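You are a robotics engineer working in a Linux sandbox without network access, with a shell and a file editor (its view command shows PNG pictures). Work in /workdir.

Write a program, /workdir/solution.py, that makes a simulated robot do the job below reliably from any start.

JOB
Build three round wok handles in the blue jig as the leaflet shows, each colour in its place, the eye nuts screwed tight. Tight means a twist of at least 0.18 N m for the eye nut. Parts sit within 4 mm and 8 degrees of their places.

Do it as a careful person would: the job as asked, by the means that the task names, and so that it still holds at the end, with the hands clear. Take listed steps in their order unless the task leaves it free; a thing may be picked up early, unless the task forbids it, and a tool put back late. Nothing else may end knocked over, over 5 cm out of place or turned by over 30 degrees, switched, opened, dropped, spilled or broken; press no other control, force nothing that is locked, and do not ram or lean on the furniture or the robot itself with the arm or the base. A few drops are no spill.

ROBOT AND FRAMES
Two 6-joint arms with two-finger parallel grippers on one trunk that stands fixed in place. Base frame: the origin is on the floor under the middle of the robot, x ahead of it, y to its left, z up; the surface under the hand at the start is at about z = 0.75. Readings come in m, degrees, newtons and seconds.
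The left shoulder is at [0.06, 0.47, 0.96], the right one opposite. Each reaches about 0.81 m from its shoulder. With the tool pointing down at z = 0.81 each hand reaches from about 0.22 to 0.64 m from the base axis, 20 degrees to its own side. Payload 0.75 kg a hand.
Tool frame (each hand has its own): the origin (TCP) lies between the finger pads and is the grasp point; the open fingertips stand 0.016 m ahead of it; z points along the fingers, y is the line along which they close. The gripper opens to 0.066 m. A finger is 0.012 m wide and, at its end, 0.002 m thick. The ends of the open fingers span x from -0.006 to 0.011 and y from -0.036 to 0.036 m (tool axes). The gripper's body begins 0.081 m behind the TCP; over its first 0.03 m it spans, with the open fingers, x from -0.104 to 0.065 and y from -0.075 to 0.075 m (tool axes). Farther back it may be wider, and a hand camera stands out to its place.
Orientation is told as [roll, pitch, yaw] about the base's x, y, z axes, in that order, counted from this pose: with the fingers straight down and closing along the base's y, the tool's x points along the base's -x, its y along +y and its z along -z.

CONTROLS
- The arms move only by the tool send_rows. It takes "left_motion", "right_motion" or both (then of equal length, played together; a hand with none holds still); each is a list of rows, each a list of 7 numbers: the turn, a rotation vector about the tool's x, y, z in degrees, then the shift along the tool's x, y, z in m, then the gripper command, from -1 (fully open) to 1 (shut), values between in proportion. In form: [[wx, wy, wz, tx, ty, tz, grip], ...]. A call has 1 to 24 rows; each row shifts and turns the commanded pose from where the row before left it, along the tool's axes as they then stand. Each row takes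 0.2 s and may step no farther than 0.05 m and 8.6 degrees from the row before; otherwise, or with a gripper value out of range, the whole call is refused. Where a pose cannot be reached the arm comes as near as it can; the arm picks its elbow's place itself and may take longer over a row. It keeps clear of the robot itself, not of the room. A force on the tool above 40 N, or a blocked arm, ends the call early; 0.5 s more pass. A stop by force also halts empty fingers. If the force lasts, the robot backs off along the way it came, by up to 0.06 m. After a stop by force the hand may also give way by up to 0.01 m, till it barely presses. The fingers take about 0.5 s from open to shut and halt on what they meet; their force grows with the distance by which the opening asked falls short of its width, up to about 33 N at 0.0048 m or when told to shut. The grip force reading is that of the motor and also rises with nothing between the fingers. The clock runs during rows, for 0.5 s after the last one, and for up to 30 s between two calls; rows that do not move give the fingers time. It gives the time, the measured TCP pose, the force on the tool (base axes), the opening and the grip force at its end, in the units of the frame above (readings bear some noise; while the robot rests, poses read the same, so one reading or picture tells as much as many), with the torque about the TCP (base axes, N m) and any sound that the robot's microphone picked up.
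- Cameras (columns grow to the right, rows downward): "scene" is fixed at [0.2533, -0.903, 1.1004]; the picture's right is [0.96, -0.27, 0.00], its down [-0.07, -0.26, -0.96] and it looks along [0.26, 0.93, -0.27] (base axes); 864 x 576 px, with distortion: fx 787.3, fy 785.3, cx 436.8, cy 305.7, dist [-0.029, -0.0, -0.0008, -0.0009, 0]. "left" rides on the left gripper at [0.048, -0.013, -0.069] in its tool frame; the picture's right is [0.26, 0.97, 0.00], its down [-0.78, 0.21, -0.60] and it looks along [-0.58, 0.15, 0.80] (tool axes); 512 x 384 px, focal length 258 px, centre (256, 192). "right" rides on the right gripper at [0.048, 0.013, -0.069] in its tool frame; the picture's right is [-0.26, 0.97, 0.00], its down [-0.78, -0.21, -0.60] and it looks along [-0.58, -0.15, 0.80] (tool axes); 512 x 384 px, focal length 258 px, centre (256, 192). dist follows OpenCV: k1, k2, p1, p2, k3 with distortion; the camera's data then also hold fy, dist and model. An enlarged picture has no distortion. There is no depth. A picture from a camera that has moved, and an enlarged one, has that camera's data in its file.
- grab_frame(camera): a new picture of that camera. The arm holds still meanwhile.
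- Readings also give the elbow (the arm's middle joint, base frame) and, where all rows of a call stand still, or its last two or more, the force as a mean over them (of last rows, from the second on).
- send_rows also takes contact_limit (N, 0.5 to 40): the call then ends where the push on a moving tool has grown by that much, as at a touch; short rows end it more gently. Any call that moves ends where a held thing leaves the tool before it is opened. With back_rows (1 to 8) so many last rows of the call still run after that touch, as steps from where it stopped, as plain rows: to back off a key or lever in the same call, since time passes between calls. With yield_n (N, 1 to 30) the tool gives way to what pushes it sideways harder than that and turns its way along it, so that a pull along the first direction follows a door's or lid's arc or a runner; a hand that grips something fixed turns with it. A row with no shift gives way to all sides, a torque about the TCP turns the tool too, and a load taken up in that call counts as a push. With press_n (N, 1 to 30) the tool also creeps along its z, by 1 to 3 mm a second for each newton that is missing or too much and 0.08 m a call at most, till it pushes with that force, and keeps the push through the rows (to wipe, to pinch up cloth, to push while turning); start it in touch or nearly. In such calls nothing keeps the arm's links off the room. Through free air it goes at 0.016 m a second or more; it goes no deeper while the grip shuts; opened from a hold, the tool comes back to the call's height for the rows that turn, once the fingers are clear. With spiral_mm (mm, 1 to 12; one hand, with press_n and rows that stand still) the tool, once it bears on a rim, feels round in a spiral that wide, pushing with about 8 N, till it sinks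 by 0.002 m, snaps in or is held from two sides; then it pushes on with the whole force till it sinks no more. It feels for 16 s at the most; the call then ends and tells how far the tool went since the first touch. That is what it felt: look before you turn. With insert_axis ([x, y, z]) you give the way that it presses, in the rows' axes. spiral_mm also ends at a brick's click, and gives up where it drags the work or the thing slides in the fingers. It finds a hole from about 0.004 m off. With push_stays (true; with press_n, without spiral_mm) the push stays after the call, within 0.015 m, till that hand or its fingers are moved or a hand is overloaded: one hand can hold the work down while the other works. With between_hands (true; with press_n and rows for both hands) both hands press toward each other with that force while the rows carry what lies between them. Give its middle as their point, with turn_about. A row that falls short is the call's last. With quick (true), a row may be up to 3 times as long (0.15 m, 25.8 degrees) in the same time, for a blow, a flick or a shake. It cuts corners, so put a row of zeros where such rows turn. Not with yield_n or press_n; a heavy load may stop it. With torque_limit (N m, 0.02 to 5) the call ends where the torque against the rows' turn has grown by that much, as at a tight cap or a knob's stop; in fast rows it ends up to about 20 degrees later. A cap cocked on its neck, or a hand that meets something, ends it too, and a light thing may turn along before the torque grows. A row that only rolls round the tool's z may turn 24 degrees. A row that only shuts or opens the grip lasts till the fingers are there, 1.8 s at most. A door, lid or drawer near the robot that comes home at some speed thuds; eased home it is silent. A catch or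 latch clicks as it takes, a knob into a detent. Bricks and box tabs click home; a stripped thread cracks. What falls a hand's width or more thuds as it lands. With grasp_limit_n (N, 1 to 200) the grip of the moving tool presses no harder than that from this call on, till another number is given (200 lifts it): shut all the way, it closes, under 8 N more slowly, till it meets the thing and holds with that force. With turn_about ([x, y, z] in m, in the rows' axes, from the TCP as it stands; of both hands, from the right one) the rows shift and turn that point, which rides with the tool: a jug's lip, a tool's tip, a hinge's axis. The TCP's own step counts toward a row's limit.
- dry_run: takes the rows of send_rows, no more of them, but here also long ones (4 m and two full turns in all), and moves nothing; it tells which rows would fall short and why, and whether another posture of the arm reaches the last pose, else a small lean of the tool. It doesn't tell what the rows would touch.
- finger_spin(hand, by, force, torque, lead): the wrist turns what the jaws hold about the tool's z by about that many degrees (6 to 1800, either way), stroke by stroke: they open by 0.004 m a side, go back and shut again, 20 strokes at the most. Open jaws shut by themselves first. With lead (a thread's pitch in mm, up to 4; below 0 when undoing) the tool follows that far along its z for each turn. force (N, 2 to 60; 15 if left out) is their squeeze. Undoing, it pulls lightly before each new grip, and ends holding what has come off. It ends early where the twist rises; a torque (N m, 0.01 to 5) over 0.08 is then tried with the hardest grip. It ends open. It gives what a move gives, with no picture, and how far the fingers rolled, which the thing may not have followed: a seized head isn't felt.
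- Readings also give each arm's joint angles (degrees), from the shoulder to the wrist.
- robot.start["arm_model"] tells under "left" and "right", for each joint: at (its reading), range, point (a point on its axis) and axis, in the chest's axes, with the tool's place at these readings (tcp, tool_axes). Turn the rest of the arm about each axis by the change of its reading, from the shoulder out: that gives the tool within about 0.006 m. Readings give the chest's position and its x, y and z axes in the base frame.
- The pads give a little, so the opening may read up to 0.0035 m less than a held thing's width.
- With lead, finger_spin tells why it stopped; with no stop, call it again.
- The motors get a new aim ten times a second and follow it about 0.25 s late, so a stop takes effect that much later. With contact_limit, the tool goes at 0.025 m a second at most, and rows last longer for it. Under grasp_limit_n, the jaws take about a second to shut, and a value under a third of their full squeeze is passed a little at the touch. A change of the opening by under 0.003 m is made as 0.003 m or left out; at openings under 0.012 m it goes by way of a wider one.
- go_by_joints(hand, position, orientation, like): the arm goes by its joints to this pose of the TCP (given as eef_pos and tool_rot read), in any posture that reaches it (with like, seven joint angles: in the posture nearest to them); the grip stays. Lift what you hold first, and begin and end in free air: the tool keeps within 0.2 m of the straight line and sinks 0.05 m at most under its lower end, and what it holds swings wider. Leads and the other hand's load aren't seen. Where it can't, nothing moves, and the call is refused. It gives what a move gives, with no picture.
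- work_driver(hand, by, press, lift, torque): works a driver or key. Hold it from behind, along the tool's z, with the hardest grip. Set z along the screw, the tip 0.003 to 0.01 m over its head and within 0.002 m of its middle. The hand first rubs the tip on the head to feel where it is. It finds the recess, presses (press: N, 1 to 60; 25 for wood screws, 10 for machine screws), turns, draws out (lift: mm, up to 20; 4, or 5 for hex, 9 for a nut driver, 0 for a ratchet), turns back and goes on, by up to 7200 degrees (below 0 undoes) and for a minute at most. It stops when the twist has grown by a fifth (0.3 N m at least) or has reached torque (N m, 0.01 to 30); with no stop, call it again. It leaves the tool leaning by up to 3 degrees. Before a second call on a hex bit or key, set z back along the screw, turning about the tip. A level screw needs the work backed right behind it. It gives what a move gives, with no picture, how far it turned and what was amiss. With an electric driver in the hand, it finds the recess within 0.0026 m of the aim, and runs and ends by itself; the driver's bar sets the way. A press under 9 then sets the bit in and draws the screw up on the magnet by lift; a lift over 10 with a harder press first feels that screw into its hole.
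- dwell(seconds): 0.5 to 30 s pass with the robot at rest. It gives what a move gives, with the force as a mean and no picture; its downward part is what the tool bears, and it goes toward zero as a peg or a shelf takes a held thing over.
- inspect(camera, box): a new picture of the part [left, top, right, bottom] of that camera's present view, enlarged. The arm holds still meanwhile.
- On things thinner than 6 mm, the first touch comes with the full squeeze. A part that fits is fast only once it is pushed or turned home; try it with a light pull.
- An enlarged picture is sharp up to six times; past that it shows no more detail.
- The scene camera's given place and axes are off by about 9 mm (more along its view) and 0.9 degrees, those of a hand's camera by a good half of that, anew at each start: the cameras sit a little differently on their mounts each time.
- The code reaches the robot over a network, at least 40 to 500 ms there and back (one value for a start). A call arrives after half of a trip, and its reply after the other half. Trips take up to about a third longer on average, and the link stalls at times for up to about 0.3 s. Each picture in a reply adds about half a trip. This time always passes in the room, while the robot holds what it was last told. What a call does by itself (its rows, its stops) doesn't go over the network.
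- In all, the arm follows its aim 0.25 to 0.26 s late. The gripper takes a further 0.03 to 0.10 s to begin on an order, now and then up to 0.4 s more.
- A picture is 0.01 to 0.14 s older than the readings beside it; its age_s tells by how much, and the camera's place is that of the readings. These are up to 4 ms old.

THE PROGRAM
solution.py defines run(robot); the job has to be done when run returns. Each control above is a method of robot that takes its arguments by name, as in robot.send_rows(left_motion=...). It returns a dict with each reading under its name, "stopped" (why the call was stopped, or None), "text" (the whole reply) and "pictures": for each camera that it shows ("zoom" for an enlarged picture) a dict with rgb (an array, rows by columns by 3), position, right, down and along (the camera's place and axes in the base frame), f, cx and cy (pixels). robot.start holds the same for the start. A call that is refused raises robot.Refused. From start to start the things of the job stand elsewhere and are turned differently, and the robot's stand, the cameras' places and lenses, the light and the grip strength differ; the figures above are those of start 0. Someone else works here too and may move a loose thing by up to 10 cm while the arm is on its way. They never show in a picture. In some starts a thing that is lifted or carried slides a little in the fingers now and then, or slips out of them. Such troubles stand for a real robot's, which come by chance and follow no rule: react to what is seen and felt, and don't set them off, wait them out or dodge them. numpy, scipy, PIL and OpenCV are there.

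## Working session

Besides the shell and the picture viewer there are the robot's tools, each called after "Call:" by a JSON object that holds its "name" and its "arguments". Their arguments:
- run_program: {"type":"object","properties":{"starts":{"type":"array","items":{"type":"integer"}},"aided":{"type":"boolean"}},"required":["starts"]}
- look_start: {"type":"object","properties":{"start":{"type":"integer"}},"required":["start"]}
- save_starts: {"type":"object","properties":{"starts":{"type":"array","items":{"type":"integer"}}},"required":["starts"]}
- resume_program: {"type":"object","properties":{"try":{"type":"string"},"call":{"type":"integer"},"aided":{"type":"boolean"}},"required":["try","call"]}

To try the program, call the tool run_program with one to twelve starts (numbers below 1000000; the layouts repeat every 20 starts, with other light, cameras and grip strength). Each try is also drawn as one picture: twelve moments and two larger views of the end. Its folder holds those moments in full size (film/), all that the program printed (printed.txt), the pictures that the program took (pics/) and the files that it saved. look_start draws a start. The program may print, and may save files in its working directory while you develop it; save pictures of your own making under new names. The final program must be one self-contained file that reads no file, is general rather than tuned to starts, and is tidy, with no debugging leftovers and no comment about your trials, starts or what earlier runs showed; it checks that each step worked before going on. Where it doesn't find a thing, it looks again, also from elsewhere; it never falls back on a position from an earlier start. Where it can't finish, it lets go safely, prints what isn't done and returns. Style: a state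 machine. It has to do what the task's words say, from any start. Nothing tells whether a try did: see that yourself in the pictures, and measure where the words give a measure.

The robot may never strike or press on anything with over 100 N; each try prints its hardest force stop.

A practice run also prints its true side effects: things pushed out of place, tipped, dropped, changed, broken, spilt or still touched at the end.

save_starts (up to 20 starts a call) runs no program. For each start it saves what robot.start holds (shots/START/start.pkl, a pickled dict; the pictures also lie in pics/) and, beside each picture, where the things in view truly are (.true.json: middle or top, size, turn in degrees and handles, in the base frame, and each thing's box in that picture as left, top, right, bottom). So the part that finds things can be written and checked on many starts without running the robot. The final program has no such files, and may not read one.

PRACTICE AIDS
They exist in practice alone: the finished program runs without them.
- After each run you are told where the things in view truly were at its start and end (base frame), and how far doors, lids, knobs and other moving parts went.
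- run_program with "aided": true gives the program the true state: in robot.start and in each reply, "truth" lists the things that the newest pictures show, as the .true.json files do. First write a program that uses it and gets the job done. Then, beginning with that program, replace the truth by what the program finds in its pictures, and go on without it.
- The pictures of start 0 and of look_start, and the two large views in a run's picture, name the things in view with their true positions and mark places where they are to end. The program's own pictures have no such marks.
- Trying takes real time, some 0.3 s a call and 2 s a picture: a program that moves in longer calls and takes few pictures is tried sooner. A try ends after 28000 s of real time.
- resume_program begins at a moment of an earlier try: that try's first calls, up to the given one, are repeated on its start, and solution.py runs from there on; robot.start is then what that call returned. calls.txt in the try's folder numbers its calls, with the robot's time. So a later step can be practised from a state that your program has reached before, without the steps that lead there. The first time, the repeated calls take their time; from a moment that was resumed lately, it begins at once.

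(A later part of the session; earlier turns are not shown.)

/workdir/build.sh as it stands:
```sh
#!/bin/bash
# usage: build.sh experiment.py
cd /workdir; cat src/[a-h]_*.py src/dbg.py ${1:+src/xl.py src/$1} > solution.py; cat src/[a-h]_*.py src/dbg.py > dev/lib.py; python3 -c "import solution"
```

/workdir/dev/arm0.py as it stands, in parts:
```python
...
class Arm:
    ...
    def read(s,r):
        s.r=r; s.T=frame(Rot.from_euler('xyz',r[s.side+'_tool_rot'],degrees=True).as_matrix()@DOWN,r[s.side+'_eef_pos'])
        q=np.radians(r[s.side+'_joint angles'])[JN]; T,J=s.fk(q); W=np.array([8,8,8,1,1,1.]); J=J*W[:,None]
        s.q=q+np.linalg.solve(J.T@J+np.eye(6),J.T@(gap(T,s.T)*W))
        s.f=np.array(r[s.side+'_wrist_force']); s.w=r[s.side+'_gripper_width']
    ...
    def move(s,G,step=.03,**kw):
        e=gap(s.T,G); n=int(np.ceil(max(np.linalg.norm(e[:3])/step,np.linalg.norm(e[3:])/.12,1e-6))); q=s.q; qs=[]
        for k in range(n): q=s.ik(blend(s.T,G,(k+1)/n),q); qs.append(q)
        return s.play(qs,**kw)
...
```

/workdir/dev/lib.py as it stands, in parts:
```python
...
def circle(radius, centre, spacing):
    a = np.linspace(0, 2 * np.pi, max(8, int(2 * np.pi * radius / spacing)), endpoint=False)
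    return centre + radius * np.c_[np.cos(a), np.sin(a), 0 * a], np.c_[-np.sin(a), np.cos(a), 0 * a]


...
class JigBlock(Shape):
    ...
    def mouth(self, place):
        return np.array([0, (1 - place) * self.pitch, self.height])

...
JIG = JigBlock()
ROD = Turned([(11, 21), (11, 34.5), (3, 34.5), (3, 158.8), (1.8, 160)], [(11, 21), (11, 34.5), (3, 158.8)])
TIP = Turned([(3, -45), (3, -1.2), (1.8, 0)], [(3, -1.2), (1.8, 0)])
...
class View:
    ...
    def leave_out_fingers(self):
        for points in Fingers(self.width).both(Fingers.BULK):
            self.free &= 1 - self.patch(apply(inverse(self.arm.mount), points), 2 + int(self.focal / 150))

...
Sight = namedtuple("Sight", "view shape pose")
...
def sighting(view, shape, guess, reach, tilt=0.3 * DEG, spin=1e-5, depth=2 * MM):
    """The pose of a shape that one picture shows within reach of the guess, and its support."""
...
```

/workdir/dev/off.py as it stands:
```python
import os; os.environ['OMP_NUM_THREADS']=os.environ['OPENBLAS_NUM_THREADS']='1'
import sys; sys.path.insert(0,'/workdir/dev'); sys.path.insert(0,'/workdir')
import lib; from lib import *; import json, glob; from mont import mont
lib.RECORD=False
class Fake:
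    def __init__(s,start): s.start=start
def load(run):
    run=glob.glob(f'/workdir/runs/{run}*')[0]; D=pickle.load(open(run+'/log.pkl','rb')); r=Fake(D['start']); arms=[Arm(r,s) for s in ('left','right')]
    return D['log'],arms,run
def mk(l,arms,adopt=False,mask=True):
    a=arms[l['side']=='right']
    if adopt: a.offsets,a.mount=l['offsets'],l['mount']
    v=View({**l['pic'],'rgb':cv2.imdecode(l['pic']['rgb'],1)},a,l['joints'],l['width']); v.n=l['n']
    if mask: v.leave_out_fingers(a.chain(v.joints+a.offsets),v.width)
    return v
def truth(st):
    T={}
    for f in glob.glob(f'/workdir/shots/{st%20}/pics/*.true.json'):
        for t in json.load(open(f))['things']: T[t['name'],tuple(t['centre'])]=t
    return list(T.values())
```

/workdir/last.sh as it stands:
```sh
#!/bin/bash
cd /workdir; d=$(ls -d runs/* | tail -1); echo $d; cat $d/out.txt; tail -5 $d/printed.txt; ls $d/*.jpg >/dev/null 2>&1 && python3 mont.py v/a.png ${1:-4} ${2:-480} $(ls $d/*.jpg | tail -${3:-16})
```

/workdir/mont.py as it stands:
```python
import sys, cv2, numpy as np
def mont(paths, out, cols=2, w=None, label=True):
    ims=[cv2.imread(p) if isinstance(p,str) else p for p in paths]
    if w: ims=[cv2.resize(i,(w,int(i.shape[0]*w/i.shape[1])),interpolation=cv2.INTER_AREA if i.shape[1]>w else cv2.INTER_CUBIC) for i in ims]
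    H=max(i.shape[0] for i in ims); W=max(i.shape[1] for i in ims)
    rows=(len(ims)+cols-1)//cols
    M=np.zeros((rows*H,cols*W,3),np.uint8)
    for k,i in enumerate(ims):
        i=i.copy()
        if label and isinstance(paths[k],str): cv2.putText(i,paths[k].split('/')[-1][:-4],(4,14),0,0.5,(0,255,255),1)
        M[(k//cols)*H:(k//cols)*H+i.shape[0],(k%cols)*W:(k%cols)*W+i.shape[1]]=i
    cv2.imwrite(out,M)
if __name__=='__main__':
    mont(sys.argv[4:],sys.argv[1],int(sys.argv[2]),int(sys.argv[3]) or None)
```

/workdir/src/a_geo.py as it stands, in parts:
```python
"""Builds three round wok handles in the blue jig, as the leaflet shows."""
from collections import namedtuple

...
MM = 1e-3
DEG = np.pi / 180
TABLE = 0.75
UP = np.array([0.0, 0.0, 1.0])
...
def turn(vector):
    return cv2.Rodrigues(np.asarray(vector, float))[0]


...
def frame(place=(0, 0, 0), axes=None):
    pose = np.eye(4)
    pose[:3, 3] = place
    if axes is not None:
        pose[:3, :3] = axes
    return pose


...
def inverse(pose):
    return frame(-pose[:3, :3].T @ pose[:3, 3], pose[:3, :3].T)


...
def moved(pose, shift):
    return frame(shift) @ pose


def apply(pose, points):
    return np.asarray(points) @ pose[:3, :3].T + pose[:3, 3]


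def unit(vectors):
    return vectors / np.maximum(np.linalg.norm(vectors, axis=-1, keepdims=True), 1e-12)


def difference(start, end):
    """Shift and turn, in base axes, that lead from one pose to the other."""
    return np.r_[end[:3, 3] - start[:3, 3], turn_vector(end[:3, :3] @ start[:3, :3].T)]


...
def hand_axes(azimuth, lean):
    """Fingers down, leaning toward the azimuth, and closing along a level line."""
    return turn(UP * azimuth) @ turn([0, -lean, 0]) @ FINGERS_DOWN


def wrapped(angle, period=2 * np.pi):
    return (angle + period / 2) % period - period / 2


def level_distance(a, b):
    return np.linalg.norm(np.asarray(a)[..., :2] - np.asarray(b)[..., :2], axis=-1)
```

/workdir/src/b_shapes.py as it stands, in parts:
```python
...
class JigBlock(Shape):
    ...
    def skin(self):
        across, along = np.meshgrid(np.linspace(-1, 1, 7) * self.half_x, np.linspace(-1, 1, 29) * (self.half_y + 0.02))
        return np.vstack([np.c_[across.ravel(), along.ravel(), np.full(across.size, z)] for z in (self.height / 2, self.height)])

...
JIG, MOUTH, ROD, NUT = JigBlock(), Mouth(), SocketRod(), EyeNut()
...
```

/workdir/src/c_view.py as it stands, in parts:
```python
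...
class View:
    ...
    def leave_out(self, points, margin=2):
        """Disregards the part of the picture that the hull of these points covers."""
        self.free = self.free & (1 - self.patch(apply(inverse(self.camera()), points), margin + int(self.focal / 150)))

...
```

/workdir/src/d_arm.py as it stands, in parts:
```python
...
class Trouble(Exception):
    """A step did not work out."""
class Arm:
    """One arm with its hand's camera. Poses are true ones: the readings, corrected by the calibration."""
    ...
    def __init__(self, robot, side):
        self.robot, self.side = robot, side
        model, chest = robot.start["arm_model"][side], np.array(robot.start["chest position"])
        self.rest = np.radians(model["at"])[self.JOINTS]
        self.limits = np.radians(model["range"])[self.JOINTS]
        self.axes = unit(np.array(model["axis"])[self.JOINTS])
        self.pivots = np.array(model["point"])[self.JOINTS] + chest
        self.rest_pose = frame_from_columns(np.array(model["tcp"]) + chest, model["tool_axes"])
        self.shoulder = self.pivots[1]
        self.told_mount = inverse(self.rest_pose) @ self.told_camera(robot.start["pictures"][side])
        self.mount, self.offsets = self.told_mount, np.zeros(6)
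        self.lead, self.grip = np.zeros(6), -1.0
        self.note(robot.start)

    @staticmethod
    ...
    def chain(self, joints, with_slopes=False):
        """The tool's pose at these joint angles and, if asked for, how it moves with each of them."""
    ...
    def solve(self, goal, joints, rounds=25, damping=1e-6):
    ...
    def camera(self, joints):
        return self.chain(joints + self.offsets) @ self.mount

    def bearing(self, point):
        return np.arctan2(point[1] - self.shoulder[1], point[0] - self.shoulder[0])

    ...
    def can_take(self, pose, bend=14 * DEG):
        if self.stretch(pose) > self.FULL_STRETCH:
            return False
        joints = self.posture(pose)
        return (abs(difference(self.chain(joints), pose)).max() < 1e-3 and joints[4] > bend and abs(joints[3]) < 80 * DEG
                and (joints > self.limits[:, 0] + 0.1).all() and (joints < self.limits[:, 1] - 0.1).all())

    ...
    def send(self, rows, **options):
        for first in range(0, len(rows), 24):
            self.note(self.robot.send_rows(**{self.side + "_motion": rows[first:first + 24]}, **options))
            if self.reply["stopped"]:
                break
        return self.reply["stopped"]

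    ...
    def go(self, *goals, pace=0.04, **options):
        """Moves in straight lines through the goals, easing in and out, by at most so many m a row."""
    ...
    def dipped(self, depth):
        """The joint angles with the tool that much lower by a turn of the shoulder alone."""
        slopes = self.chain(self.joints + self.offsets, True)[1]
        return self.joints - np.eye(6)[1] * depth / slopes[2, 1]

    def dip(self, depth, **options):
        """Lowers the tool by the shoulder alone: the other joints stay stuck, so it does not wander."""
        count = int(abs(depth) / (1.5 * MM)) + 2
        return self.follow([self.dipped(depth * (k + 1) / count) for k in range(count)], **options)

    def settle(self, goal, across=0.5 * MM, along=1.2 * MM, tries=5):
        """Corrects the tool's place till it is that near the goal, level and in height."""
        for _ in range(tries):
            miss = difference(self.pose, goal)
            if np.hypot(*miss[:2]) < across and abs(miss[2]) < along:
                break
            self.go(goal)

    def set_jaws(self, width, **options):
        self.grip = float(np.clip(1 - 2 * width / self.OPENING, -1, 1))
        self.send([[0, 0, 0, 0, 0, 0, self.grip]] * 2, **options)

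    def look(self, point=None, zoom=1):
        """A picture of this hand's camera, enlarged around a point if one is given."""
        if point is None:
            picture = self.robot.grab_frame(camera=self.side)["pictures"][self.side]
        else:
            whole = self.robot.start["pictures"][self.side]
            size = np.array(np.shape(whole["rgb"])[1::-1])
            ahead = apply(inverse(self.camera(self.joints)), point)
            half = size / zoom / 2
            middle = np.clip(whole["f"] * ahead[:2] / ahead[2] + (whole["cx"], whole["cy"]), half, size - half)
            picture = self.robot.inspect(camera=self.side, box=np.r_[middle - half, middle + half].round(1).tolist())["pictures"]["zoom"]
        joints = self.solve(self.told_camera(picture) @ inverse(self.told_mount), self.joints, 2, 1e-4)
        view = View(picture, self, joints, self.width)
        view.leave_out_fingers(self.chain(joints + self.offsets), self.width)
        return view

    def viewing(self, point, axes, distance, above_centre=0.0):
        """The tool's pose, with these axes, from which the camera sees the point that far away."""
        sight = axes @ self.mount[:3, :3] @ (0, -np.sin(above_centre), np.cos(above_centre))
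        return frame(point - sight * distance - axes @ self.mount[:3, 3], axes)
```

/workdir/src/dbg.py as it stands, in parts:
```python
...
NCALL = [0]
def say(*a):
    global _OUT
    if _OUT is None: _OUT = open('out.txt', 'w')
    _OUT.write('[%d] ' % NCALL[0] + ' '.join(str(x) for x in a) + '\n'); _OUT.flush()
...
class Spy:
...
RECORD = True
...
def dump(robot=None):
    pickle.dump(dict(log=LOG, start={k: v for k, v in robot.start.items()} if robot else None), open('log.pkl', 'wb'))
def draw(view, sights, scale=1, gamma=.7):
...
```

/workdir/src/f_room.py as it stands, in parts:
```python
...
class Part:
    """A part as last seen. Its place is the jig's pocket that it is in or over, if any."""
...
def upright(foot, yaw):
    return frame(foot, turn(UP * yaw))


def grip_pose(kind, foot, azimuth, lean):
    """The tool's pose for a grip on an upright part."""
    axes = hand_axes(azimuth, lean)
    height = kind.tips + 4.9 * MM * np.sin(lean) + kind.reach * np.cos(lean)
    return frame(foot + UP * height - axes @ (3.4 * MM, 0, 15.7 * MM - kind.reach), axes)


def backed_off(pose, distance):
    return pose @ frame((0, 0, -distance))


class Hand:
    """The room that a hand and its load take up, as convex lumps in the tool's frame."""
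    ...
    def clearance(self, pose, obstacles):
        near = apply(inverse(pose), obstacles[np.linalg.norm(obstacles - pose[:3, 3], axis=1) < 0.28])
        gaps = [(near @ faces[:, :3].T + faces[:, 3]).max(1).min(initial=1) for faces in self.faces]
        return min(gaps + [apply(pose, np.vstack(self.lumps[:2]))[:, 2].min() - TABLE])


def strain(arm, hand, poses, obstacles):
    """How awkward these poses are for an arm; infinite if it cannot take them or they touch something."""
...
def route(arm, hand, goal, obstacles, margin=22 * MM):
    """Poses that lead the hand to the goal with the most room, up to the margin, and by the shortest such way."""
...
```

```bash
cd /workdir && python3 - <<'E'
s=open('src/d_arm.py').read()
s=s.replace('''        self.mount, self.offsets = self.told_mount, np.zeros(6)
''','''        self.mount, self.offsets = self.told_mount, np.zeros(6)
        picture = robot.start["pictures"][side]
        self.focal, self.centre, self.size = picture["f"], (picture["cx"], picture["cy"]), np.shape(picture["rgb"])[1::-1]
''')
s=s.replace('''            whole = self.robot.start["pictures"][self.side]
            size = np.array(np.shape(whole["rgb"])[1::-1])
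''','')
s=s.replace('''            half = size / zoom / 2
            middle = np.clip(whole["f"] * ahead[:2] / ahead[2] + (whole["cx"], whole["cy"]), half, size - half)''','''            half = np.divide(self.size, 2 * zoom)
            middle = np.clip(self.focal * ahead[:2] / ahead[2] + self.centre, half, self.size - half)''')
s=s.replace('''    def settle(''','''    def sink(self, height, push=12 * MM):
        """Dips to that height and tells whether it got there before the command led by so much."""
        excess = 0
        while (wanted := self.pose[2, 3] - height) > 1.5 * MM:
            if excess > push:
                self.lead = self.dipped(excess) - self.joints
                return False
            self.dip(wanted)
            excess += max(self.pose[2, 3] - height, 0)
        return True

    def settle(''')
open('src/d_arm.py','w').write(s)
E
cat > src/h_job.py <<'E'
# ---------------------------------------------------------------- the job

# One carry of a part: with which arm and grip, to which pose, and to which of the jig's places (None: the table).
Move = namedtuple("Move", "cost arm part lean azimuth target place")


class Builder:
    """A state machine: each state is a method that does one step, checks it and returns the next state."""
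    HOVER, STAND_OFF, LIFT = 13 * MM, 50 * MM, 40 * MM

    def __init__(self, robot):
        self.robot = robot
        self.arms = [Arm(robot, side) for side in ("left", "right")]
        self.jig, self.parts, self.fixtures, self.order = None, [], np.zeros((0, 3)), []
        self.move, self.in_hand, self.misses, self.tight = None, None, 0, set()

    # ---- where things are

    def other(self, arm):
        return self.arms[arm is self.arms[0]]

    def seat(self, kind, place):
        return moved(self.jig @ frame(JIG.mouth(place)), UP * (JIG.floor - JIG.height + kind.seat))

    def entry(self, kind, place):
        """Where the foot of a part meets the pocket or the rod's tip."""
        return apply(self.jig, JIG.mouth(place)) if kind is RODS else apply(self.seat(RODS, place), UP * ROD.height)

    def seated(self, kind, place):
        return next((part for part in self.parts if part.kind is kind and part.place == place), None)

    def obstacles(self, but=None):
        return np.vstack([self.fixtures] + [part.skin() for part in self.parts if part is not but])

    def hand(self, arm):
        loaded = self.in_hand is not None and arm is self.move.arm
        return Hand(arm, arm.width, apply(self.in_hand, self.move.part.kind.shape.skin[::3]) if loaded else None)

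    def surroundings(self, arm):
        other = self.other(arm)
        return np.vstack([self.obstacles(None if self.in_hand is None else self.move.part), self.hand(other).skin(other.pose)])

    # ---- getting about

    def travel(self, arm, goal):
        if abs(difference(arm.pose, goal)[:3]).max() > 0.015 or abs(difference(arm.pose, goal)[3:]).max() > 5 * DEG:
            stopped = arm.go(*route(arm, self.hand(arm), goal, self.surroundings(arm)))
            if stopped:
                raise Trouble("the %s arm stopped on its way: %s" % (arm.side, stopped))

    def park(self, arm):
        side = np.sign(arm.shoulder[1])
        self.travel(arm, frame((0.33, side * 0.33, 1.03), hand_axes(-side * 25 * DEG, 0)))

    def watch(self, arm, point, slant):
        """Brings a hand to where its camera has a close and free view of the point, from that far above."""
        hand, obstacles, options = Hand(arm, arm.OPENING), self.surroundings(arm), []
        for swing, lean, distance in product(np.arange(-30, 31, 15) * DEG, slant + np.array([0, 7]) * DEG, (0.24, 0.28, 0.32)):
            pose = arm.viewing(point, hand_axes(arm.bearing(point) + swing, lean), distance, -6 * DEG)
            if hand.clearance(pose, obstacles) > 25 * MM and arm.can_take(pose):
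                options.append((abs(swing) + abs(lean - slant) + 4 * distance, pose))
        if not options:
            raise Trouble("the %s hand finds no place to look from" % arm.side)
        arm.set_jaws(arm.OPENING)
        self.travel(arm, min(options, key=lambda option: option[0])[1])

    # ---- planning

    def best_move(self, arm, part, target, place):
        """The least awkward way for that arm to bring the part to the target."""
        kind, best = part.kind, Move(np.inf, *[None] * 6)
        hand, obstacles, period = Hand(arm, kind.opening), self.obstacles(part), kind.shape.period
        foot = target[:3, 3] if place is None or kind is RODS else self.entry(kind, place) - UP * 12 * MM
        swings = np.arange(-105, 106, 15) * DEG
        azimuths = part.yaw + np.array([0, np.pi]) if kind is NUTS else arm.bearing(part.foot) + swings
        if place is not None and kind is RODS:
            turns = np.arctan2(target[1, 0], target[0, 0]) - part.yaw + np.arange(4) * period

        def cost(point, azimuth, lean, rise):
            grip = grip_pose(kind, point, azimuth, lean)
            return strain(arm, hand, [grip, backed_off(grip, self.STAND_OFF / 2), moved(grip, UP * rise)], obstacles)

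        for lean in np.arange(kind.leans[0], kind.leans[2] + 1e-6, 4 * DEG):
            if place is not None and kind is RODS:
                endings = [min((cost(foot, azimuth + by, lean, 35 * MM), azimuth + by) for by in turns) for azimuth in azimuths]
            else:
                endings = [min((cost(foot, azimuth, lean, 28 * MM), azimuth) for azimuth in arm.bearing(foot) + swings[3:-3])] * len(azimuths)
            for azimuth, (ending, last) in zip(azimuths, endings):
                total = ending + ((lean - kind.leans[1]) / (9 * DEG)) ** 2
                total += cost(part.foot, azimuth, lean, self.LIFT) if total < best.cost else 0
                if total < best.cost:
                    best = Move(total, arm, part, lean, azimuth, upright(target[:3, 3], part.yaw + last - azimuth), place)
        return best

    def relay_spots(self, part):
        """Free spots on the table that both arms reach well, the best first."""
        obstacles = self.obstacles(part)
        spots = [np.array([x, y, TABLE]) for x in np.arange(0.33, 0.44, 0.02) for y in np.arange(-0.12, 0.121, 0.02)]
        spots.sort(key=lambda spot: 0.3 * max(level_distance(spot, arm.shoulder) for arm in self.arms)
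                   - min(level_distance(obstacles, spot).min(), 0.075))
        return spots

    def plan(self):
        steps = [(kind, place) for kind in LEAFLET for place in self.order if not self.seated(kind, place)]
        if not steps:
            return None
        kind, place = steps[0]
        later = self.order[self.order.index(place) + 1:] if kind is RODS else []
        parts = [part for part in self.parts if part.kind is kind and part.colour == kind.colours[place] and part.place in [None] + later]
        if not parts:
            raise Trouble("no %s %s is in sight" % (kind.colours[place], kind.name))
        self.move = min(self.best_move(arm, part, self.seat(kind, place), place) for arm in self.arms for part in parts)
        if self.move.cost == np.inf:
            taker = min(self.arms, key=lambda arm: level_distance(arm.shoulder, self.entry(kind, place)))
            part = min(parts, key=lambda part: level_distance(part.foot, taker.shoulder))
            if kind is RODS:
                stations = [(self.seat(kind, pocket), pocket) for pocket in later if not self.seated(kind, pocket)]
            else:
                stations = [(frame(spot), None) for spot in self.relay_spots(part)[:5]]
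            moves = (self.best_move(self.other(taker), part, *station) for station in stations)
            self.move = next((move for move in moves if move.cost < np.inf), None)
        if self.move is None:
            raise Trouble("the %s is out of reach" % kind.name)
        return self.approach

    # ---- taking a part

    def approach(self):
        _, arm, part, lean, azimuth, _, _ = self.move
        self.park(self.other(arm))
        self.travel(arm, backed_off(grip_pose(part.kind, part.foot, azimuth, lean), self.STAND_OFF))
        arm.set_jaws(part.kind.opening)
        view = arm.look() if part.kind is RODS else arm.look(part.middle, 2)
        pose, support = standing(view, part, 10 * MM)
        if support < 0.4:
            raise Trouble("the %s is not where it was" % part.kind.name)
        if part.kind is NUTS:
            self.move = self.move._replace(azimuth=azimuth + wrapped(np.arctan2(pose[1, 0], pose[0, 0]) - part.yaw, np.pi))
        part.pose = pose
        return self.grasp

    def grasp(self):
        _, arm, part, lean, azimuth, _, _ = self.move
        grip = grip_pose(part.kind, part.foot, azimuth, lean)
        arm.go(backed_off(grip, 16 * MM), pace=0.02)
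        arm.settle(backed_off(grip, 10 * MM), 1.5 * MM, 4 * MM)
        arm.settle(grip, 1.5 * MM, 1.2 * MM)
        arm.shut()
        self.in_hand = inverse(arm.pose) @ part.pose
        self.in_hand[1, 3] = 0
        self.check_hold()
        part.place = None
        arm.go(moved(arm.pose, UP * self.LIFT), pace=0.02)
        self.check_hold()
        return self.carry

    def check_hold(self):
        arm, kind = self.move.arm, self.move.part.kind
        if not kind.girth - min(5 * MM, 0.6 * kind.girth) < arm.width < kind.girth + 3 * MM:
            raise Trouble("the %s is not in the fingers" % kind.name)

    def holding(self, pose):
        """The tool's pose that gives the held part this pose."""
        return pose @ inverse(self.in_hand)

    def carry(self):
        _, arm, part, _, _, target, place = self.move
        foot = target[:3, 3] if place is None else self.entry(part.kind, place)
        self.travel(arm, self.holding(frame(foot + UP * (self.HOVER + 10 * MM), target[:3, :3])))
        self.check_hold()
        if place is None:
            return self.set_down
        self.watch(self.other(arm), foot, (15 if part.kind is RODS else 28) * DEG)
        self.misses = 0
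        return self.align

    def set_down(self):
        arm, part = self.move.arm, self.move.part
        arm.settle(self.holding(moved(self.move.target, UP * 8 * MM)), 3 * MM, 4 * MM)
        arm.sink(self.holding(self.move.target)[2, 3] - 2 * MM, 4 * MM)
        part.pose = upright((*(arm.pose @ self.in_hand)[:2, 3], TABLE), np.arctan2(self.move.target[1, 0], self.move.target[0, 0]))
        self.let_go()
        return self.plan

    def let_go(self):
        arm = self.move.arm
        arm.set_jaws(self.move.part.kind.opening)
        self.in_hand = None
        arm.go(backed_off(arm.pose, self.STAND_OFF), pace=0.02)

    # ---- fitting a part

    def measure(self):
        """How the held part is off its entry, seen by both hands: level shift of its foot, and turn."""
        _, arm, part, _, _, target, place = self.move
        shape, entry = part.kind.shape, self.entry(part.kind, place)
        mark = (MOUTH, frame(entry, self.jig[:3, :3])) if part.kind is RODS else (TIP, frame(entry))
        views = [arm.look(entry + UP * 12 * MM, 3 if part.kind is RODS else 2), self.other(arm).look(entry + UP * 12 * MM, 3.5)]
        views[1].leave_out_fingers(arm.pose, arm.width)
        sideways, shifts, tilts, spins, supports = [], [], [], [], []
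        for view in views:
            held, held_support = sighting(view, shape, arm.pose @ self.in_hand, 6 * MM, 2 * DEG, 2 * DEG if shape.period else 1e-5)
            view.leave_out(apply(held, shape.skin))
            found, mark_support = sighting(view, *mark, 5 * MM, 1 * DEG, 1 * DEG)
            note(view, [(shape, held), (mark[0], found)])
            sideways.append(unit(np.cross(UP, entry - view.camera()[:3, 3]))[:2])
            shifts.append(sideways[-1] @ (held - found)[:2, 3])
            tilts.append(sideways[-1] @ held[:2, 2])
            spins.append(wrapped(np.arctan2(held[1, 0], held[0, 0]) - np.arctan2(found[1, 0], found[0, 0]), np.pi / 2))
            supports += [held_support, mark_support]
        shift, tilt = np.linalg.solve(sideways, np.c_[shifts, tilts]).T
        say('  measure', shift * 1e3, 'tilt', tilt / DEG, 'spin', np.array(spins) / DEG, 'sup', np.array(supports), 'dz', (held - arm.pose @ self.in_hand)[2, 3] * 1e3, (found[2, 3] - entry[2]) * 1e3)
        if min(supports) < 0.25:
            raise Trouble("the %s or its place cannot be made out" % part.kind.name)
        return shift, np.array([-tilt[1], tilt[0], np.mean(spins) if part.kind is RODS else 0])

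    def align(self):
        _, arm, part, _, _, _, place = self.move
        entry = self.entry(part.kind, place)
        for _ in range(6):
            self.check_hold()
            shift, twist = self.measure()
            foot = (arm.pose @ self.in_hand)[:3, 3]
            gap = foot[2] - entry[2]
            miss = shift + (arm.chain(arm.dipped(gap) + arm.offsets) @ self.in_hand)[:2, 3] - foot[:2]
            askew = np.linalg.norm(twist) > (1.5 if part.kind is RODS else 2.5) * DEG
            say('  miss', miss * 1e3, 'gap', gap * 1e3)
            if np.linalg.norm(miss) < (0.5 if part.kind is RODS else 0.8) * MM and not askew and gap < 20 * MM:
                break
            rise = self.HOVER - gap if abs(self.HOVER - gap) > 4 * MM else 0
            miss += (shift - miss) * -rise / max(gap, MM)
            goal = frame(foot + (*-miss, rise), turn(-twist * askew)) @ frame(-foot) @ arm.pose
            arm.settle(goal @ self.in_hand, 0.35 * MM, 6 * MM, self.in_hand)
        return self.insert

    def insert(self):
        _, arm, part, _, _, target, place = self.move
        entry = self.entry(part.kind, place)
        above = (arm.pose - arm.pose @ self.in_hand)[2, 3]
        entered = arm.sink(entry[2] + above - 9 * MM)
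        say('  entered', entered, (arm.pose[2, 3] - above - entry[2]) * 1e3)
        self.check_hold()
        if part.kind is NUTS:
            return self.screw
        if not entered:
            self.misses += 1
            if self.misses > 6:
                raise Trouble("the %s does not go on" % part.kind.name)
            arm.dip(arm.pose[2, 3] - above - entry[2] - self.HOVER)
            return self.align
        hand, obstacles, depth = Hand(arm, part.kind.opening), self.obstacles(part), 0
        while (depth < arm.pose[2, 3] - above - target[2, 3] - 4 * MM
               and hand.clearance(moved(arm.pose, -UP * (depth + 2 * MM)), obstacles) > 9 * MM):
            depth += 2 * MM
        say('  deeper', depth * 1e3, 'fall', (arm.pose[2, 3] - above - depth - target[2, 3]) * 1e3)
        if depth:
            arm.go(moved(arm.pose, -UP * depth), pace=0.008)
        part.pose, part.place = target, place
        self.let_go()
        return self.verify

    def verify(self):
        _, arm, part, _, _, target, place = self.move
        view = self.other(arm).look(apply(target, UP * min(part.kind.shape.height, 0.06) / 2), 3)
        view.leave_out_fingers(arm.pose, arm.width)
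        pose, support = sighting(view, part.kind.shape, target, 6 * MM, 1 * DEG)
        note(view, [(part.kind.shape, pose)])
        say('  verify', (pose - target)[:3, 3] * 1e3, support)
        return self.plan

    def screw(self):
        return None
E
python3 - <<'E'
s=open('/workdir/src/d_arm.py').read()
a=s.index('    def settle('); b=s.index('    def set_jaws')
s=s[:a]+'''    def settle(self, goal, across, along, load=np.eye(4), tries=5):
        """Corrects the place of the tool, or of its load, till it is that near the goal, level and in height."""
        for attempt in range(tries):
            miss = difference(self.pose @ load, goal)
            if np.hypot(*miss[:2]) < across and abs(miss[2]) < along and (attempt or abs(miss[3:]).max() < DEG):
                break
            self.go(goal @ inverse(load))

    def shut(self):
        self.grip = 1.0
        self.send([[0, 0, 0, 0, 0, 0, self.grip]] * 3)

'''+s[b:]
s=s.replace('''        self.grip = float(np.clip(1 - 2 * width / self.OPENING, -1, 1))
        self.send([[0, 0, 0, 0, 0, 0, self.grip]] * 2, **options)''','''        grip, self.grip = self.grip, float(np.clip(1 - 2 * width / self.OPENING, -1, 1))
        if grip != self.grip:
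            self.send([[0, 0, 0, 0, 0, 0, self.grip]] * 2, **options)''')
open('/workdir/src/d_arm.py','w').write(s)
s=open('/workdir/src/h_job.py').read()
s=s.replace("self.move = min(self.best_move(arm, part, self.seat(kind, place), place) for arm in self.arms for part in parts)","self.move = min((self.best_move(arm, part, self.seat(kind, place), place) for arm in self.arms for part in parts), key=lambda move: move.cost)")
open('/workdir/src/h_job.py','w').write(s)
E
sed -i 's/^from collections import namedtuple/from collections import namedtuple\nfrom itertools import product/' src/a_geo.py
cat > src/g_find.py <<'E'
# ---------------------------------------------------------------- finding the parts

def standing(view, part, reach):
    """Where one picture shows a part that stands upright near its last place, and the support for that."""
    pose, support = sighting(view, part.kind.shape, part.pose, reach, spin=6 * DEG if part.kind.shape.period else 1e-5)
    note(view, [(part.kind.shape, pose)])
    ray = apply(pose, UP * min(part.kind.shape.height, 0.06) / 2) - view.camera()[:3, 3]
    foot = pose[:3, 3] + ray * (part.foot[2] - pose[2, 3]) / ray[2]
    say('  standing', (foot - part.foot) * 1e3, wrapped(np.arctan2(pose[1, 0], pose[0, 0]) - part.yaw) / DEG, support)
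    return upright(foot, np.arctan2(pose[1, 0], pose[0, 0])), support


E
cat > src/xl.py <<'E'
import json, glob, traceback
def truth(st):
    T = {}
    for f in glob.glob(f'/workdir/shots/{st%20}/pics/*.true.json'):
        for t in json.load(open(f))['things']: T[t['name'], tuple(t['centre'])] = t
    return list(T.values())
def tr(robot, name, near):
    ts = [t for t in getattr(robot, 'last_truth', []) if name in t['name']]
    ts = sorted(ts, key=lambda t: level_distance(t['centre'], near))
    return [(t['centre'], t['yaw'], t['tilt'], t['foot_top_z']) for t in ts[:1]]
class Pk(pickle.Pickler):
    def persistent_id(s, o):
        if isinstance(o, Spy): return 'robot'
        if isinstance(o, View): return 'view'
        if isinstance(o, Kind): return LEAFLET.index(o) if False else [k.name for k in LEAFLET].index(o.name)
        if isinstance(o, (Arm, Part, Move, Builder)) or o is None: return None
        if isinstance(o, dict) and 'pictures' in o and o['pictures']: return 'view'
class Up(pickle.Unpickler):
    def persistent_load(s, i): return s.robot if i == 'robot' else None if i == 'view' else LEAFLET[i]
    def find_class(s, m, n): return globals()[n] if n in ('Arm', 'Part', 'Move', 'Builder') else super().find_class(m, n)
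def plain(o):
    if isinstance(o, Spy): return ('@robot',)
    if isinstance(o, View): return None
    if isinstance(o, Kind): return ('@kind', o.name)
    if isinstance(o, Move): return ('@move', [plain(x) for x in o])
    if isinstance(o, (Arm, Part)): return ('@ref', id(o))
    if isinstance(o, list): return [plain(x) for x in o]
    if isinstance(o, dict): return {k: plain(v) for k, v in o.items() if k not in ('pictures', 'truth')}
    return o
STATES = {}
def snapshot(b, name):
    objs = b.arms + b.parts + ([b.move.part] if b.move and b.move.part else [])
    import copy
    STATES[NCALL[0]] = copy.deepcopy(dict(state=name, b=plain(b.__dict__), objs={id(o): (type(o).__name__, plain(o.__dict__)) for o in objs}))
    pickle.dump(STATES, open('states.pkl', 'wb'))
def restore(robot, run, call):
    S = pickle.load(open(glob.glob(f'/workdir/runs/{run}*')[0] + '/states.pkl', 'rb'))[call]; NCALL[0] = call
    objs = {i: object.__new__(globals()[t]) for i, (t, d) in S['objs'].items()}
    def live(o):
        if isinstance(o, tuple) and o and isinstance(o[0], str) and o[0][0] == '@':
            return robot if o[0] == '@robot' else next(k for k in LEAFLET if k.name == o[1]) if o[0] == '@kind' else Move(*map(live, o[1])) if o[0] == '@move' else objs[o[1]]
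        if isinstance(o, list): return [live(x) for x in o]
        if isinstance(o, dict): return {k: live(v) for k, v in o.items()}
        return o
    for i, (t, d) in S['objs'].items(): objs[i].__dict__.update(live(d))
    b = object.__new__(Builder); b.__dict__.update(live(S['b']))
    return b, getattr(b, S['state'], None)
def from_truth(robot, st):
    now = robot.start; robot.start = pickle.load(open(f'/workdir/shots/{st}/start.pkl', 'rb')); b = Builder(robot)
    for a in b.arms: a.note(now)
    S = pickle.load(open(f'/workdir/dev/state{st}.pkl', 'rb')); b.jig = S['jig']
    for a, (o, m) in zip(b.arms, S['cal']): a.offsets, a.mount = o, m
    for t in truth(st):
        k = next(k for k in LEAFLET if k.name in t['name']); c = t['name'].split()[0]
        b.parts.append(Part(k, c if c in k.colours else 'steel', upright((*t['centre'][:2], t['foot_top_z'][0]), t['yaw'] * DEG)))
    b.fixtures = np.vstack([apply(b.jig, JIG.skin())] + [circle(.025, p.foot + UP * .016, .008)[0] for p in b.parts if p.kind is RODS]); b.order = [2, 1, 0]
    return b
def drive(b, state, until=None):
    while state is not None:
        snapshot(b, state.__name__); m = b.move
        if state.__name__ == until: break
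        say(state.__name__, *((m.arm.side, m.part.colour, m.part.kind.name, 'to', m.place, 'lean %.0f az %.0f cost %.1f' % (m.lean / DEG, m.azimuth / DEG, m.cost), m.part.foot) if state.__name__ == 'approach' else ()))
        state = state()
def run(robot):
    robot = Spy(robot)
    try: run2(robot)
    except Exception: say(traceback.format_exc())
    finally: dump(robot)
E
python3 - <<'E'
import re
s=open('/workdir/src/xl.py').read()
a=s.index('class Pk'); b=s.index('def plain'); open('/workdir/src/xl.py','w').write(s[:a]+s[b:])
E
cat >> src/dbg.py <<'E'
def note(view, items, name='v'):
    if RECORD: cv2.imwrite('%04d_%s.jpg' % (view.n, name), draw(view, [Sight(view, s, inverse(view.camera()) @ T) for s, T in items]))
E
cat > src/x6.py <<'E'
def run2(robot):
    b = from_truth(robot, 3); NCALL[0] = 119; b.order = [1]; b.arms[0].grip = 0
    for k, near in ((RODS, (.623, .165)), (GUARDS, (.424, .089))):
        p = min((p for p in b.parts if p.kind is k), key=lambda p: level_distance(p.foot, near)); p.pose, p.place = b.seat(k, 1), 1
    drive(b, b.plan, 'screw')
E
sed -i 's/cat src\/\[a-h\]_\*.py src\/dbg.py > dev\/lib.py/cat src\/[a-h]_*.py src\/dbg.py src\/xl.py > dev\/lib.py/' build.sh; ./build.sh x6.py
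cat > dev/t12.py <<'E'
from off import *
lib.say=print
for st in (3,):
    r=Fake(pickle.load(open(f'/workdir/shots/{st}/start.pkl','rb'))); b=from_truth(r,st)
    b.parts+=[Part(NUTS,'steel',upright(p,-1.4)) for p in ((.43,-.33,.75),(.35,-.4,.75))]
    for k in range(40):
        t=time.time()
        if b.plan() is None: break
        m=b.move; print(m.arm.side,m.part.colour,m.part.kind.name,m.place,'lean %.0f az %.0f cost %.1f'%(m.lean/DEG,m.azimuth/DEG,m.cost),m.part.foot,m.target[:3,3],'%.1fs'%(time.time()-t))
        m.part.pose,m.part.place=m.target,m.place
E
python3 dev/t12.py
```

```text
left steel socket rod 1 lean 34 az 17 cost 4.3 [0.62 0.17 0.75] [ 0.5  -0.03  0.76] 2.8s
right steel socket rod 2 lean 22 az 45 cost 0.0 [ 0.5  -0.03  0.76] [ 0.5  -0.12  0.76] 2.7s
left steel socket rod 1 lean 30 az -48 cost 2.0 [0.62 0.28 0.75] [ 0.5  -0.03  0.76] 0.9s
left steel socket rod 0 lean 22 az -39 cost 0.1 [0.62 0.23 0.75] [0.5  0.05 0.76] 0.7s
right steel flame guard 2 lean 34 az 27 cost 3.5 [0.42 0.09 0.75] [ 0.5  -0.12  0.79] 0.9s
left steel flame guard 1 lean 34 az -58 cost 3.4 [0.53 0.22 0.75] [ 0.5  -0.03  0.79] 0.6s
left steel flame guard 0 lean 22 az -20 cost 0.0 [0.54 0.29 0.75] [0.5  0.05 0.79] 0.3s
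right black long grip 2 lean 22 az 46 cost 0.1 [ 0.59 -0.15  0.75] [ 0.5  -0.12  0.8 ] 0.4s
right green long grip 1 lean 26 az 7 cost 0.6 [ 0.55 -0.41  0.75] [ 0.5  -0.03  0.8 ] 0.2s
right beech long grip None lean 18 az 19 cost 0.0 [ 0.62 -0.27  0.75] [ 0.33 -0.06  0.75] 0.5s
left beech long grip 0 lean 22 az -63 cost 0.2 [ 0.33 -0.06  0.75] [0.5  0.05 0.8 ] 0.2s
left yellow grip band None lean 18 az -35 cost 0.0 [0.46 0.19 0.75] [ 0.33 -0.06  0.75] 0.7s
right yellow grip band 2 lean 18 az 57 cost 0.0 [ 0.33 -0.06  0.75] [ 0.5  -0.12  0.87] 0.4s
left white grip band 1 lean 30 az -81 cost 4.4 [0.33 0.27 0.75] [ 0.5  -0.03  0.87] 0.3s
left red grip band 0 lean 22 az -58 cost 0.0 [0.34 0.03 0.75] [0.5  0.05 0.87] 0.4s
right beech grip end 2 lean 18 az 32 cost 0.0 [ 0.41 -0.25  0.75] [ 0.5  -0.12  0.88] 0.4s
right black grip end 1 lean 26 az 16 cost 0.4 [ 0.56 -0.33  0.75] [ 0.5  -0.03  0.88] 0.3s
right green grip end 0 lean 34 az -3 cost 5.4 [ 0.63 -0.34  0.75] [0.5  0.05 0.88] 0.3s
right steel eye nut 2 lean 12 az 112 cost 3.6 [ 0.33 -0.2   0.75] [ 0.5  -0.12  0.91] 0.8s
right steel eye nut 1 lean 20 az 100 cost 9.9 [ 0.43 -0.33  0.75] [ 0.5  -0.03  0.91] 0.1s
right steel eye nut None lean 0 az 100 cost 2.9 [ 0.35 -0.4   0.75] [0.33 0.   0.75] 0.4s
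left steel eye nut 0 lean 20 az -120 cost 7.0 [0.33 0.   0.75] [0.5  0.05 0.91] 0.1s
```

Call:
{"name": "resume_program", "arguments": {"try": "011_start3", "call": 119, "aided": true}}

```text
start 3: the program ran to its end; ended at 530 s after 145 calls; force stops 0; side effects: rg nut0 is still touched; picture: runs/013_start3/film.png
truly, at the start (base frame, m): socket rod middle [0.623, 0.285, 0.834], turned -90.0 degrees; flame guard middle [0.539, 0.294, 0.756], turned -74.0 degrees; beech long grip middle [0.625, -0.273, 0.781], turned -105.0 degrees; red grip band middle [0.337, 0.033, 0.756], turned -119.0 degrees; green grip end middle [0.628, -0.345, 0.765], turned -87.0 degrees; socket rod middle [0.623, 0.225, 0.834], turned -90.0 degrees; flame guard middle [0.534, 0.218, 0.756], turned -93.0 degrees; green long grip middle [0.546, -0.412, 0.781], turned -87.0 degrees; white grip band middle [0.332, 0.273, 0.756], turned -89.0 degrees; black grip end middle [0.557, -0.332, 0.765], turned -85.0 degrees; socket rod middle [0.623, 0.165, 0.834], turned -90.0 degrees; flame guard middle [0.424, 0.089, 0.756], turned -79.0 degrees; black long grip middle [0.593, -0.154, 0.781], turned -112.0 degrees; yellow grip band middle [0.463, 0.193, 0.756], turned -85.0 degrees; beech grip end middle [0.405, -0.252, 0.765], turned -112.0 degrees; eye nut middle [0.326, -0.196, 0.77], turned -68.0 degrees
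truly, at the end (base frame, m): socket rod middle [0.623, 0.285, 0.834], turned -90.0 degrees; flame guard middle [0.539, 0.294, 0.756], turned -74.0 degrees; beech long grip middle [0.625, -0.273, 0.781], turned -105.0 degrees; red grip band middle [0.337, 0.033, 0.756], turned -119.0 degrees; green grip end middle [0.628, -0.345, 0.765], turned -87.0 degrees; socket rod middle [0.623, 0.225, 0.834], turned -90.0 degrees; flame guard middle [0.534, 0.218, 0.756], turned -93.0 degrees; green long grip middle [0.498, -0.03, 0.834], turned -50.0 degrees; white grip band middle [0.498, -0.03, 0.871], turned -56.0 degrees; black grip end middle [0.498, -0.03, 0.892], turned -56.0 degrees; socket rod middle [0.498, -0.03, 0.836], turned -90.0 degrees; flame guard middle [0.498, -0.03, 0.797], turned -116.0 degrees; black long grip middle [0.593, -0.154, 0.781], turned -112.0 degrees; yellow grip band middle [0.463, 0.193, 0.756], turned -85.0 degrees; beech grip end middle [0.405, -0.252, 0.765], turned -112.0 degrees; eye nut middle [0.498, -0.03, 0.933], turned -135.0 degrees
```

```bash
cd /workdir && ./last.sh 5 384 20
```

```text
runs/013_start3
[119] plan
[119] approach right green long grip to 1 lean 26 az 7 cost 0.6 [ 0.55 -0.41  0.75]
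[123]   standing [-0.25 -1.85  0.  ] -4.907424327100907e-06 0.6972629549913041
[123] grasp
[129] carry
[132] align
[134]   measure [ 2.41 -1.22] tilt [-1.06  0.88] spin [40.82 40.83] sup [0.89 0.63 0.84 0.77] dz 2.359969391180994 -1.2749520591254226
[134]   miss [ 1.59 -2.06] gap 22.279441765602815
[141]   measure [1.23 0.62] tilt [-1.36  0.71] spin [40.71 40.71] sup [0.88 0.69 0.86 0.78] dz 1.6896388628915293 -0.06217871112790263
[141]   miss [ 0.61 -0.02] gap 15.32827336379594
[141] insert
[143]   entered True -10.451563757544747
[143]   deeper 100.00000000000007 fall 2.5484362424551543
[146] verify
[147]   verify [-0.58  0.26 -0.08] 0.835265889335965
[147] plan
[147] approach left white grip band to 1 lean 30 az -81 cost 4.4 [0.33 0.27 0.75]
[151]   standing [ 1.52 -3.74  0.  ] -1.973021965511103e-05 0.8244393420730283
[151] grasp
[156] carry
[159] align
[161]   measure [0.98 2.98] tilt [ 0.23 -0.75] spin [33.01 33.01] sup [0.8  0.81 0.75 0.71] dz 2.1589748151300547 -1.0059414134154787
[161]   miss [0.37 3.67] gap 17.178563135040736
[168]   measure [-1.1   1.24] tilt [ 0.84 -1.23] spin [32.96 32.96] sup [0.81 0.91 0.77 0.73] dz 1.296184774248088 -0.8615749221574376
[168]   miss [-1.29  1.46] gap 4.704263158203714
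[175]   measure [ 0.92 -2.27] tilt [ 0.11 -0.61] spin [32.74 32.74] sup [0.8  0.82 0.75 0.79] dz 0.47433453662493186 -0.7781983270246373
[175]   miss [ 0.24 -1.48] gap 20.655480598027907
[182]   measure [-0.18 -1.7 ] tilt [ 0.15 -0.43] spin [32.62 32.62] sup [0.78 0.82 0.77 0.69] dz 0.887912782341016 -1.291165791733273
[182]   miss [-0.95 -0.82] gap 24.57584652991862
[189]   measure [1.05 1.33] tilt [ 0.35 -0.53] spin [32.78 32.78] sup [0.8  0.79 0.79 0.77] dz 1.5895815585816875 -0.6361374939785058
[189]   miss [0.53 1.92] gap 14.338198458207163
[196]   measure [ 0.75 -0.04] tilt [ 0.55 -0.65] spin [33.05 33.05] sup [0.82 0.81 0.78 0.78] dz 1.2065705900736745 -1.6138136288638139
[196]   miss [0.24 0.54] gap 13.866313294288556
[196] insert
[197]   entered True -9.188342829388297
[197]   deeper 32.000000000000014 fall 9.81165717061172
[200] verify
[201]   verify [ 0.06  0.53 -0.07] 0.860611611917045
[201] plan
[201] approach right black grip end to 1 lean 26 az 16 cost 0.4 [ 0.56 -0.33  0.75]
[205]   standing [ 0.72 -1.45  0.  ] -5.807951877814528e-05 0.7275144568616689
[205] grasp
[210] carry
[213] align
[215]   measure [ 0.72 -1.63] tilt [-1.37  0.59] spin [34.26 34.26] sup [0.65 0.78 0.87 0.6 ] dz 1.9144167248422717 -0.6085332933016829
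[215]   miss [-0.14 -2.5 ] gap 23.676328194736087
[222]   measure [-1.61 -1.21] tilt [-1.17  0.82] spin [34.33 34.33] sup [0.74 0.83 0.85 0.63] dz 0.6743220416807194 -1.3132629692648168
[222]   miss [-2.17 -1.78] gap 13.144315762231296
[226]   measure [0.84 0.78] tilt [-1.36  0.6 ] spin [34.27 34.27] sup [0.73 0.79 0.85 0.6 ] dz 0.5693066367280508 -0.46564981675045747
[226]   miss [0.22 0.16] gap 14.889023404463298
[226] insert
[227]   entered True -12.268760338742023
[227]   deeper 20.000000000000004 fall 6.731239661257993
[230] verify
[231]   verify [-0.6  -1.19 -0.29] 0.7827076481900778
[231] plan
[231] approach right steel eye nut to 1 lean 20 az 112 cost 9.2 [ 0.33 -0.2   0.75]
[236]   standing [ 2.66 -0.64  0.  ] 0.5032130285090182 0.5873336117795063
[236] grasp
[244] carry
[246] align
[248]   measure [-0.43 -0.63] tilt [-0.41 -0.89] spin [-44.59 -44.84] sup [0.68 0.45 0.44 0.46] dz -2.3502105101201876 -0.5870179090838867
[248]   miss [-1.41 -1.61] gap 29.25421531002126
[255]   measure [1.8  0.98] tilt [-0.72 -1.15] spin [-44.7   44.85] sup [0.69 0.42 0.53 0.41] dz -1.034212157221659 -0.369829792662979
[255]   miss [1.07 0.25] gap 18.458442164217548
[262]   measure [0.58 0.49] tilt [-1.26 -1.41] spin [-44.95  44.17] sup [0.7  0.43 0.51 0.45] dz -0.5044424703229966 -0.3301368460328913
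[262]   miss [ 0.06 -0.02] gap 11.875504513198187
[262] insert
[264]   entered False -3.4828624235518912
```

View /workdir/v/a.png

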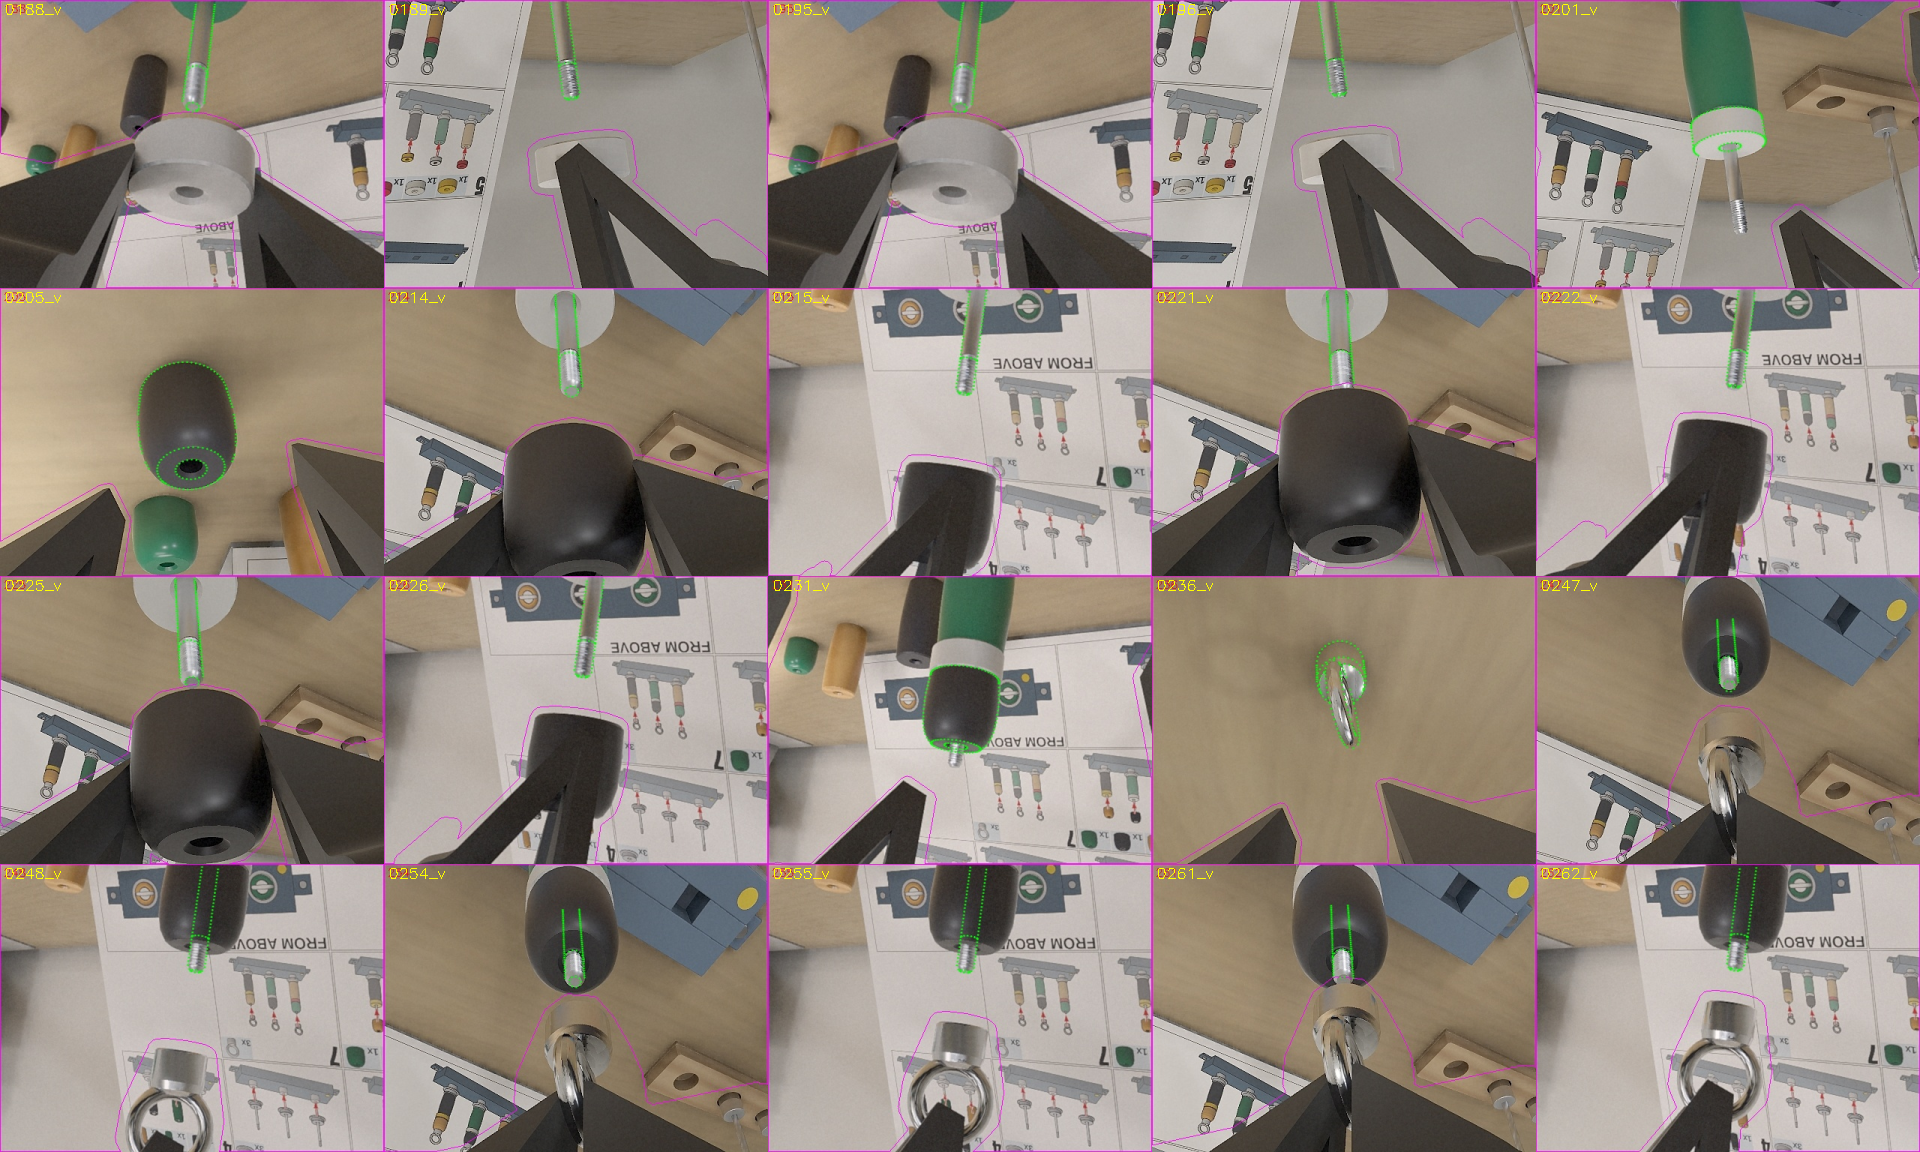

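```bash
cd /workdir && cat > src/x7.py <<'E'
def rep(robot, b, tag):
    a = b.move.arm; w = b.other(a); tip = b.entry(NUTS, b.move.place); v = w.look(tip + UP * .01, 3.5); note(v, [])
    r = a.reply
    say(tag, 'q', a.joints / DEG, 'tcp', (a.pose[:3, 3] - tip) * 1e3, 'w', a.width, 'F', r[a.side + '_wrist_force'], 'M', r[a.side + '_moment'], tr(robot, 'nut', tip), tr(robot, 'rod', tip))
def run2(robot):
    b, _ = restore(robot, '013', 264); a = b.move.arm
    rep(robot, b, 'start')
    for k in range(4):
        r = robot.finger_spin(hand=a.side, by=360, force=10, lead=1, torque=0.05); a.note(r); say(r['text'].replace('\n', ' | ')[:260], '...', r['text'].split('chest axes')[1][50:]); rep(robot, b, 'spin')
E
./build.sh x7.py
```

```text
(no output)
```

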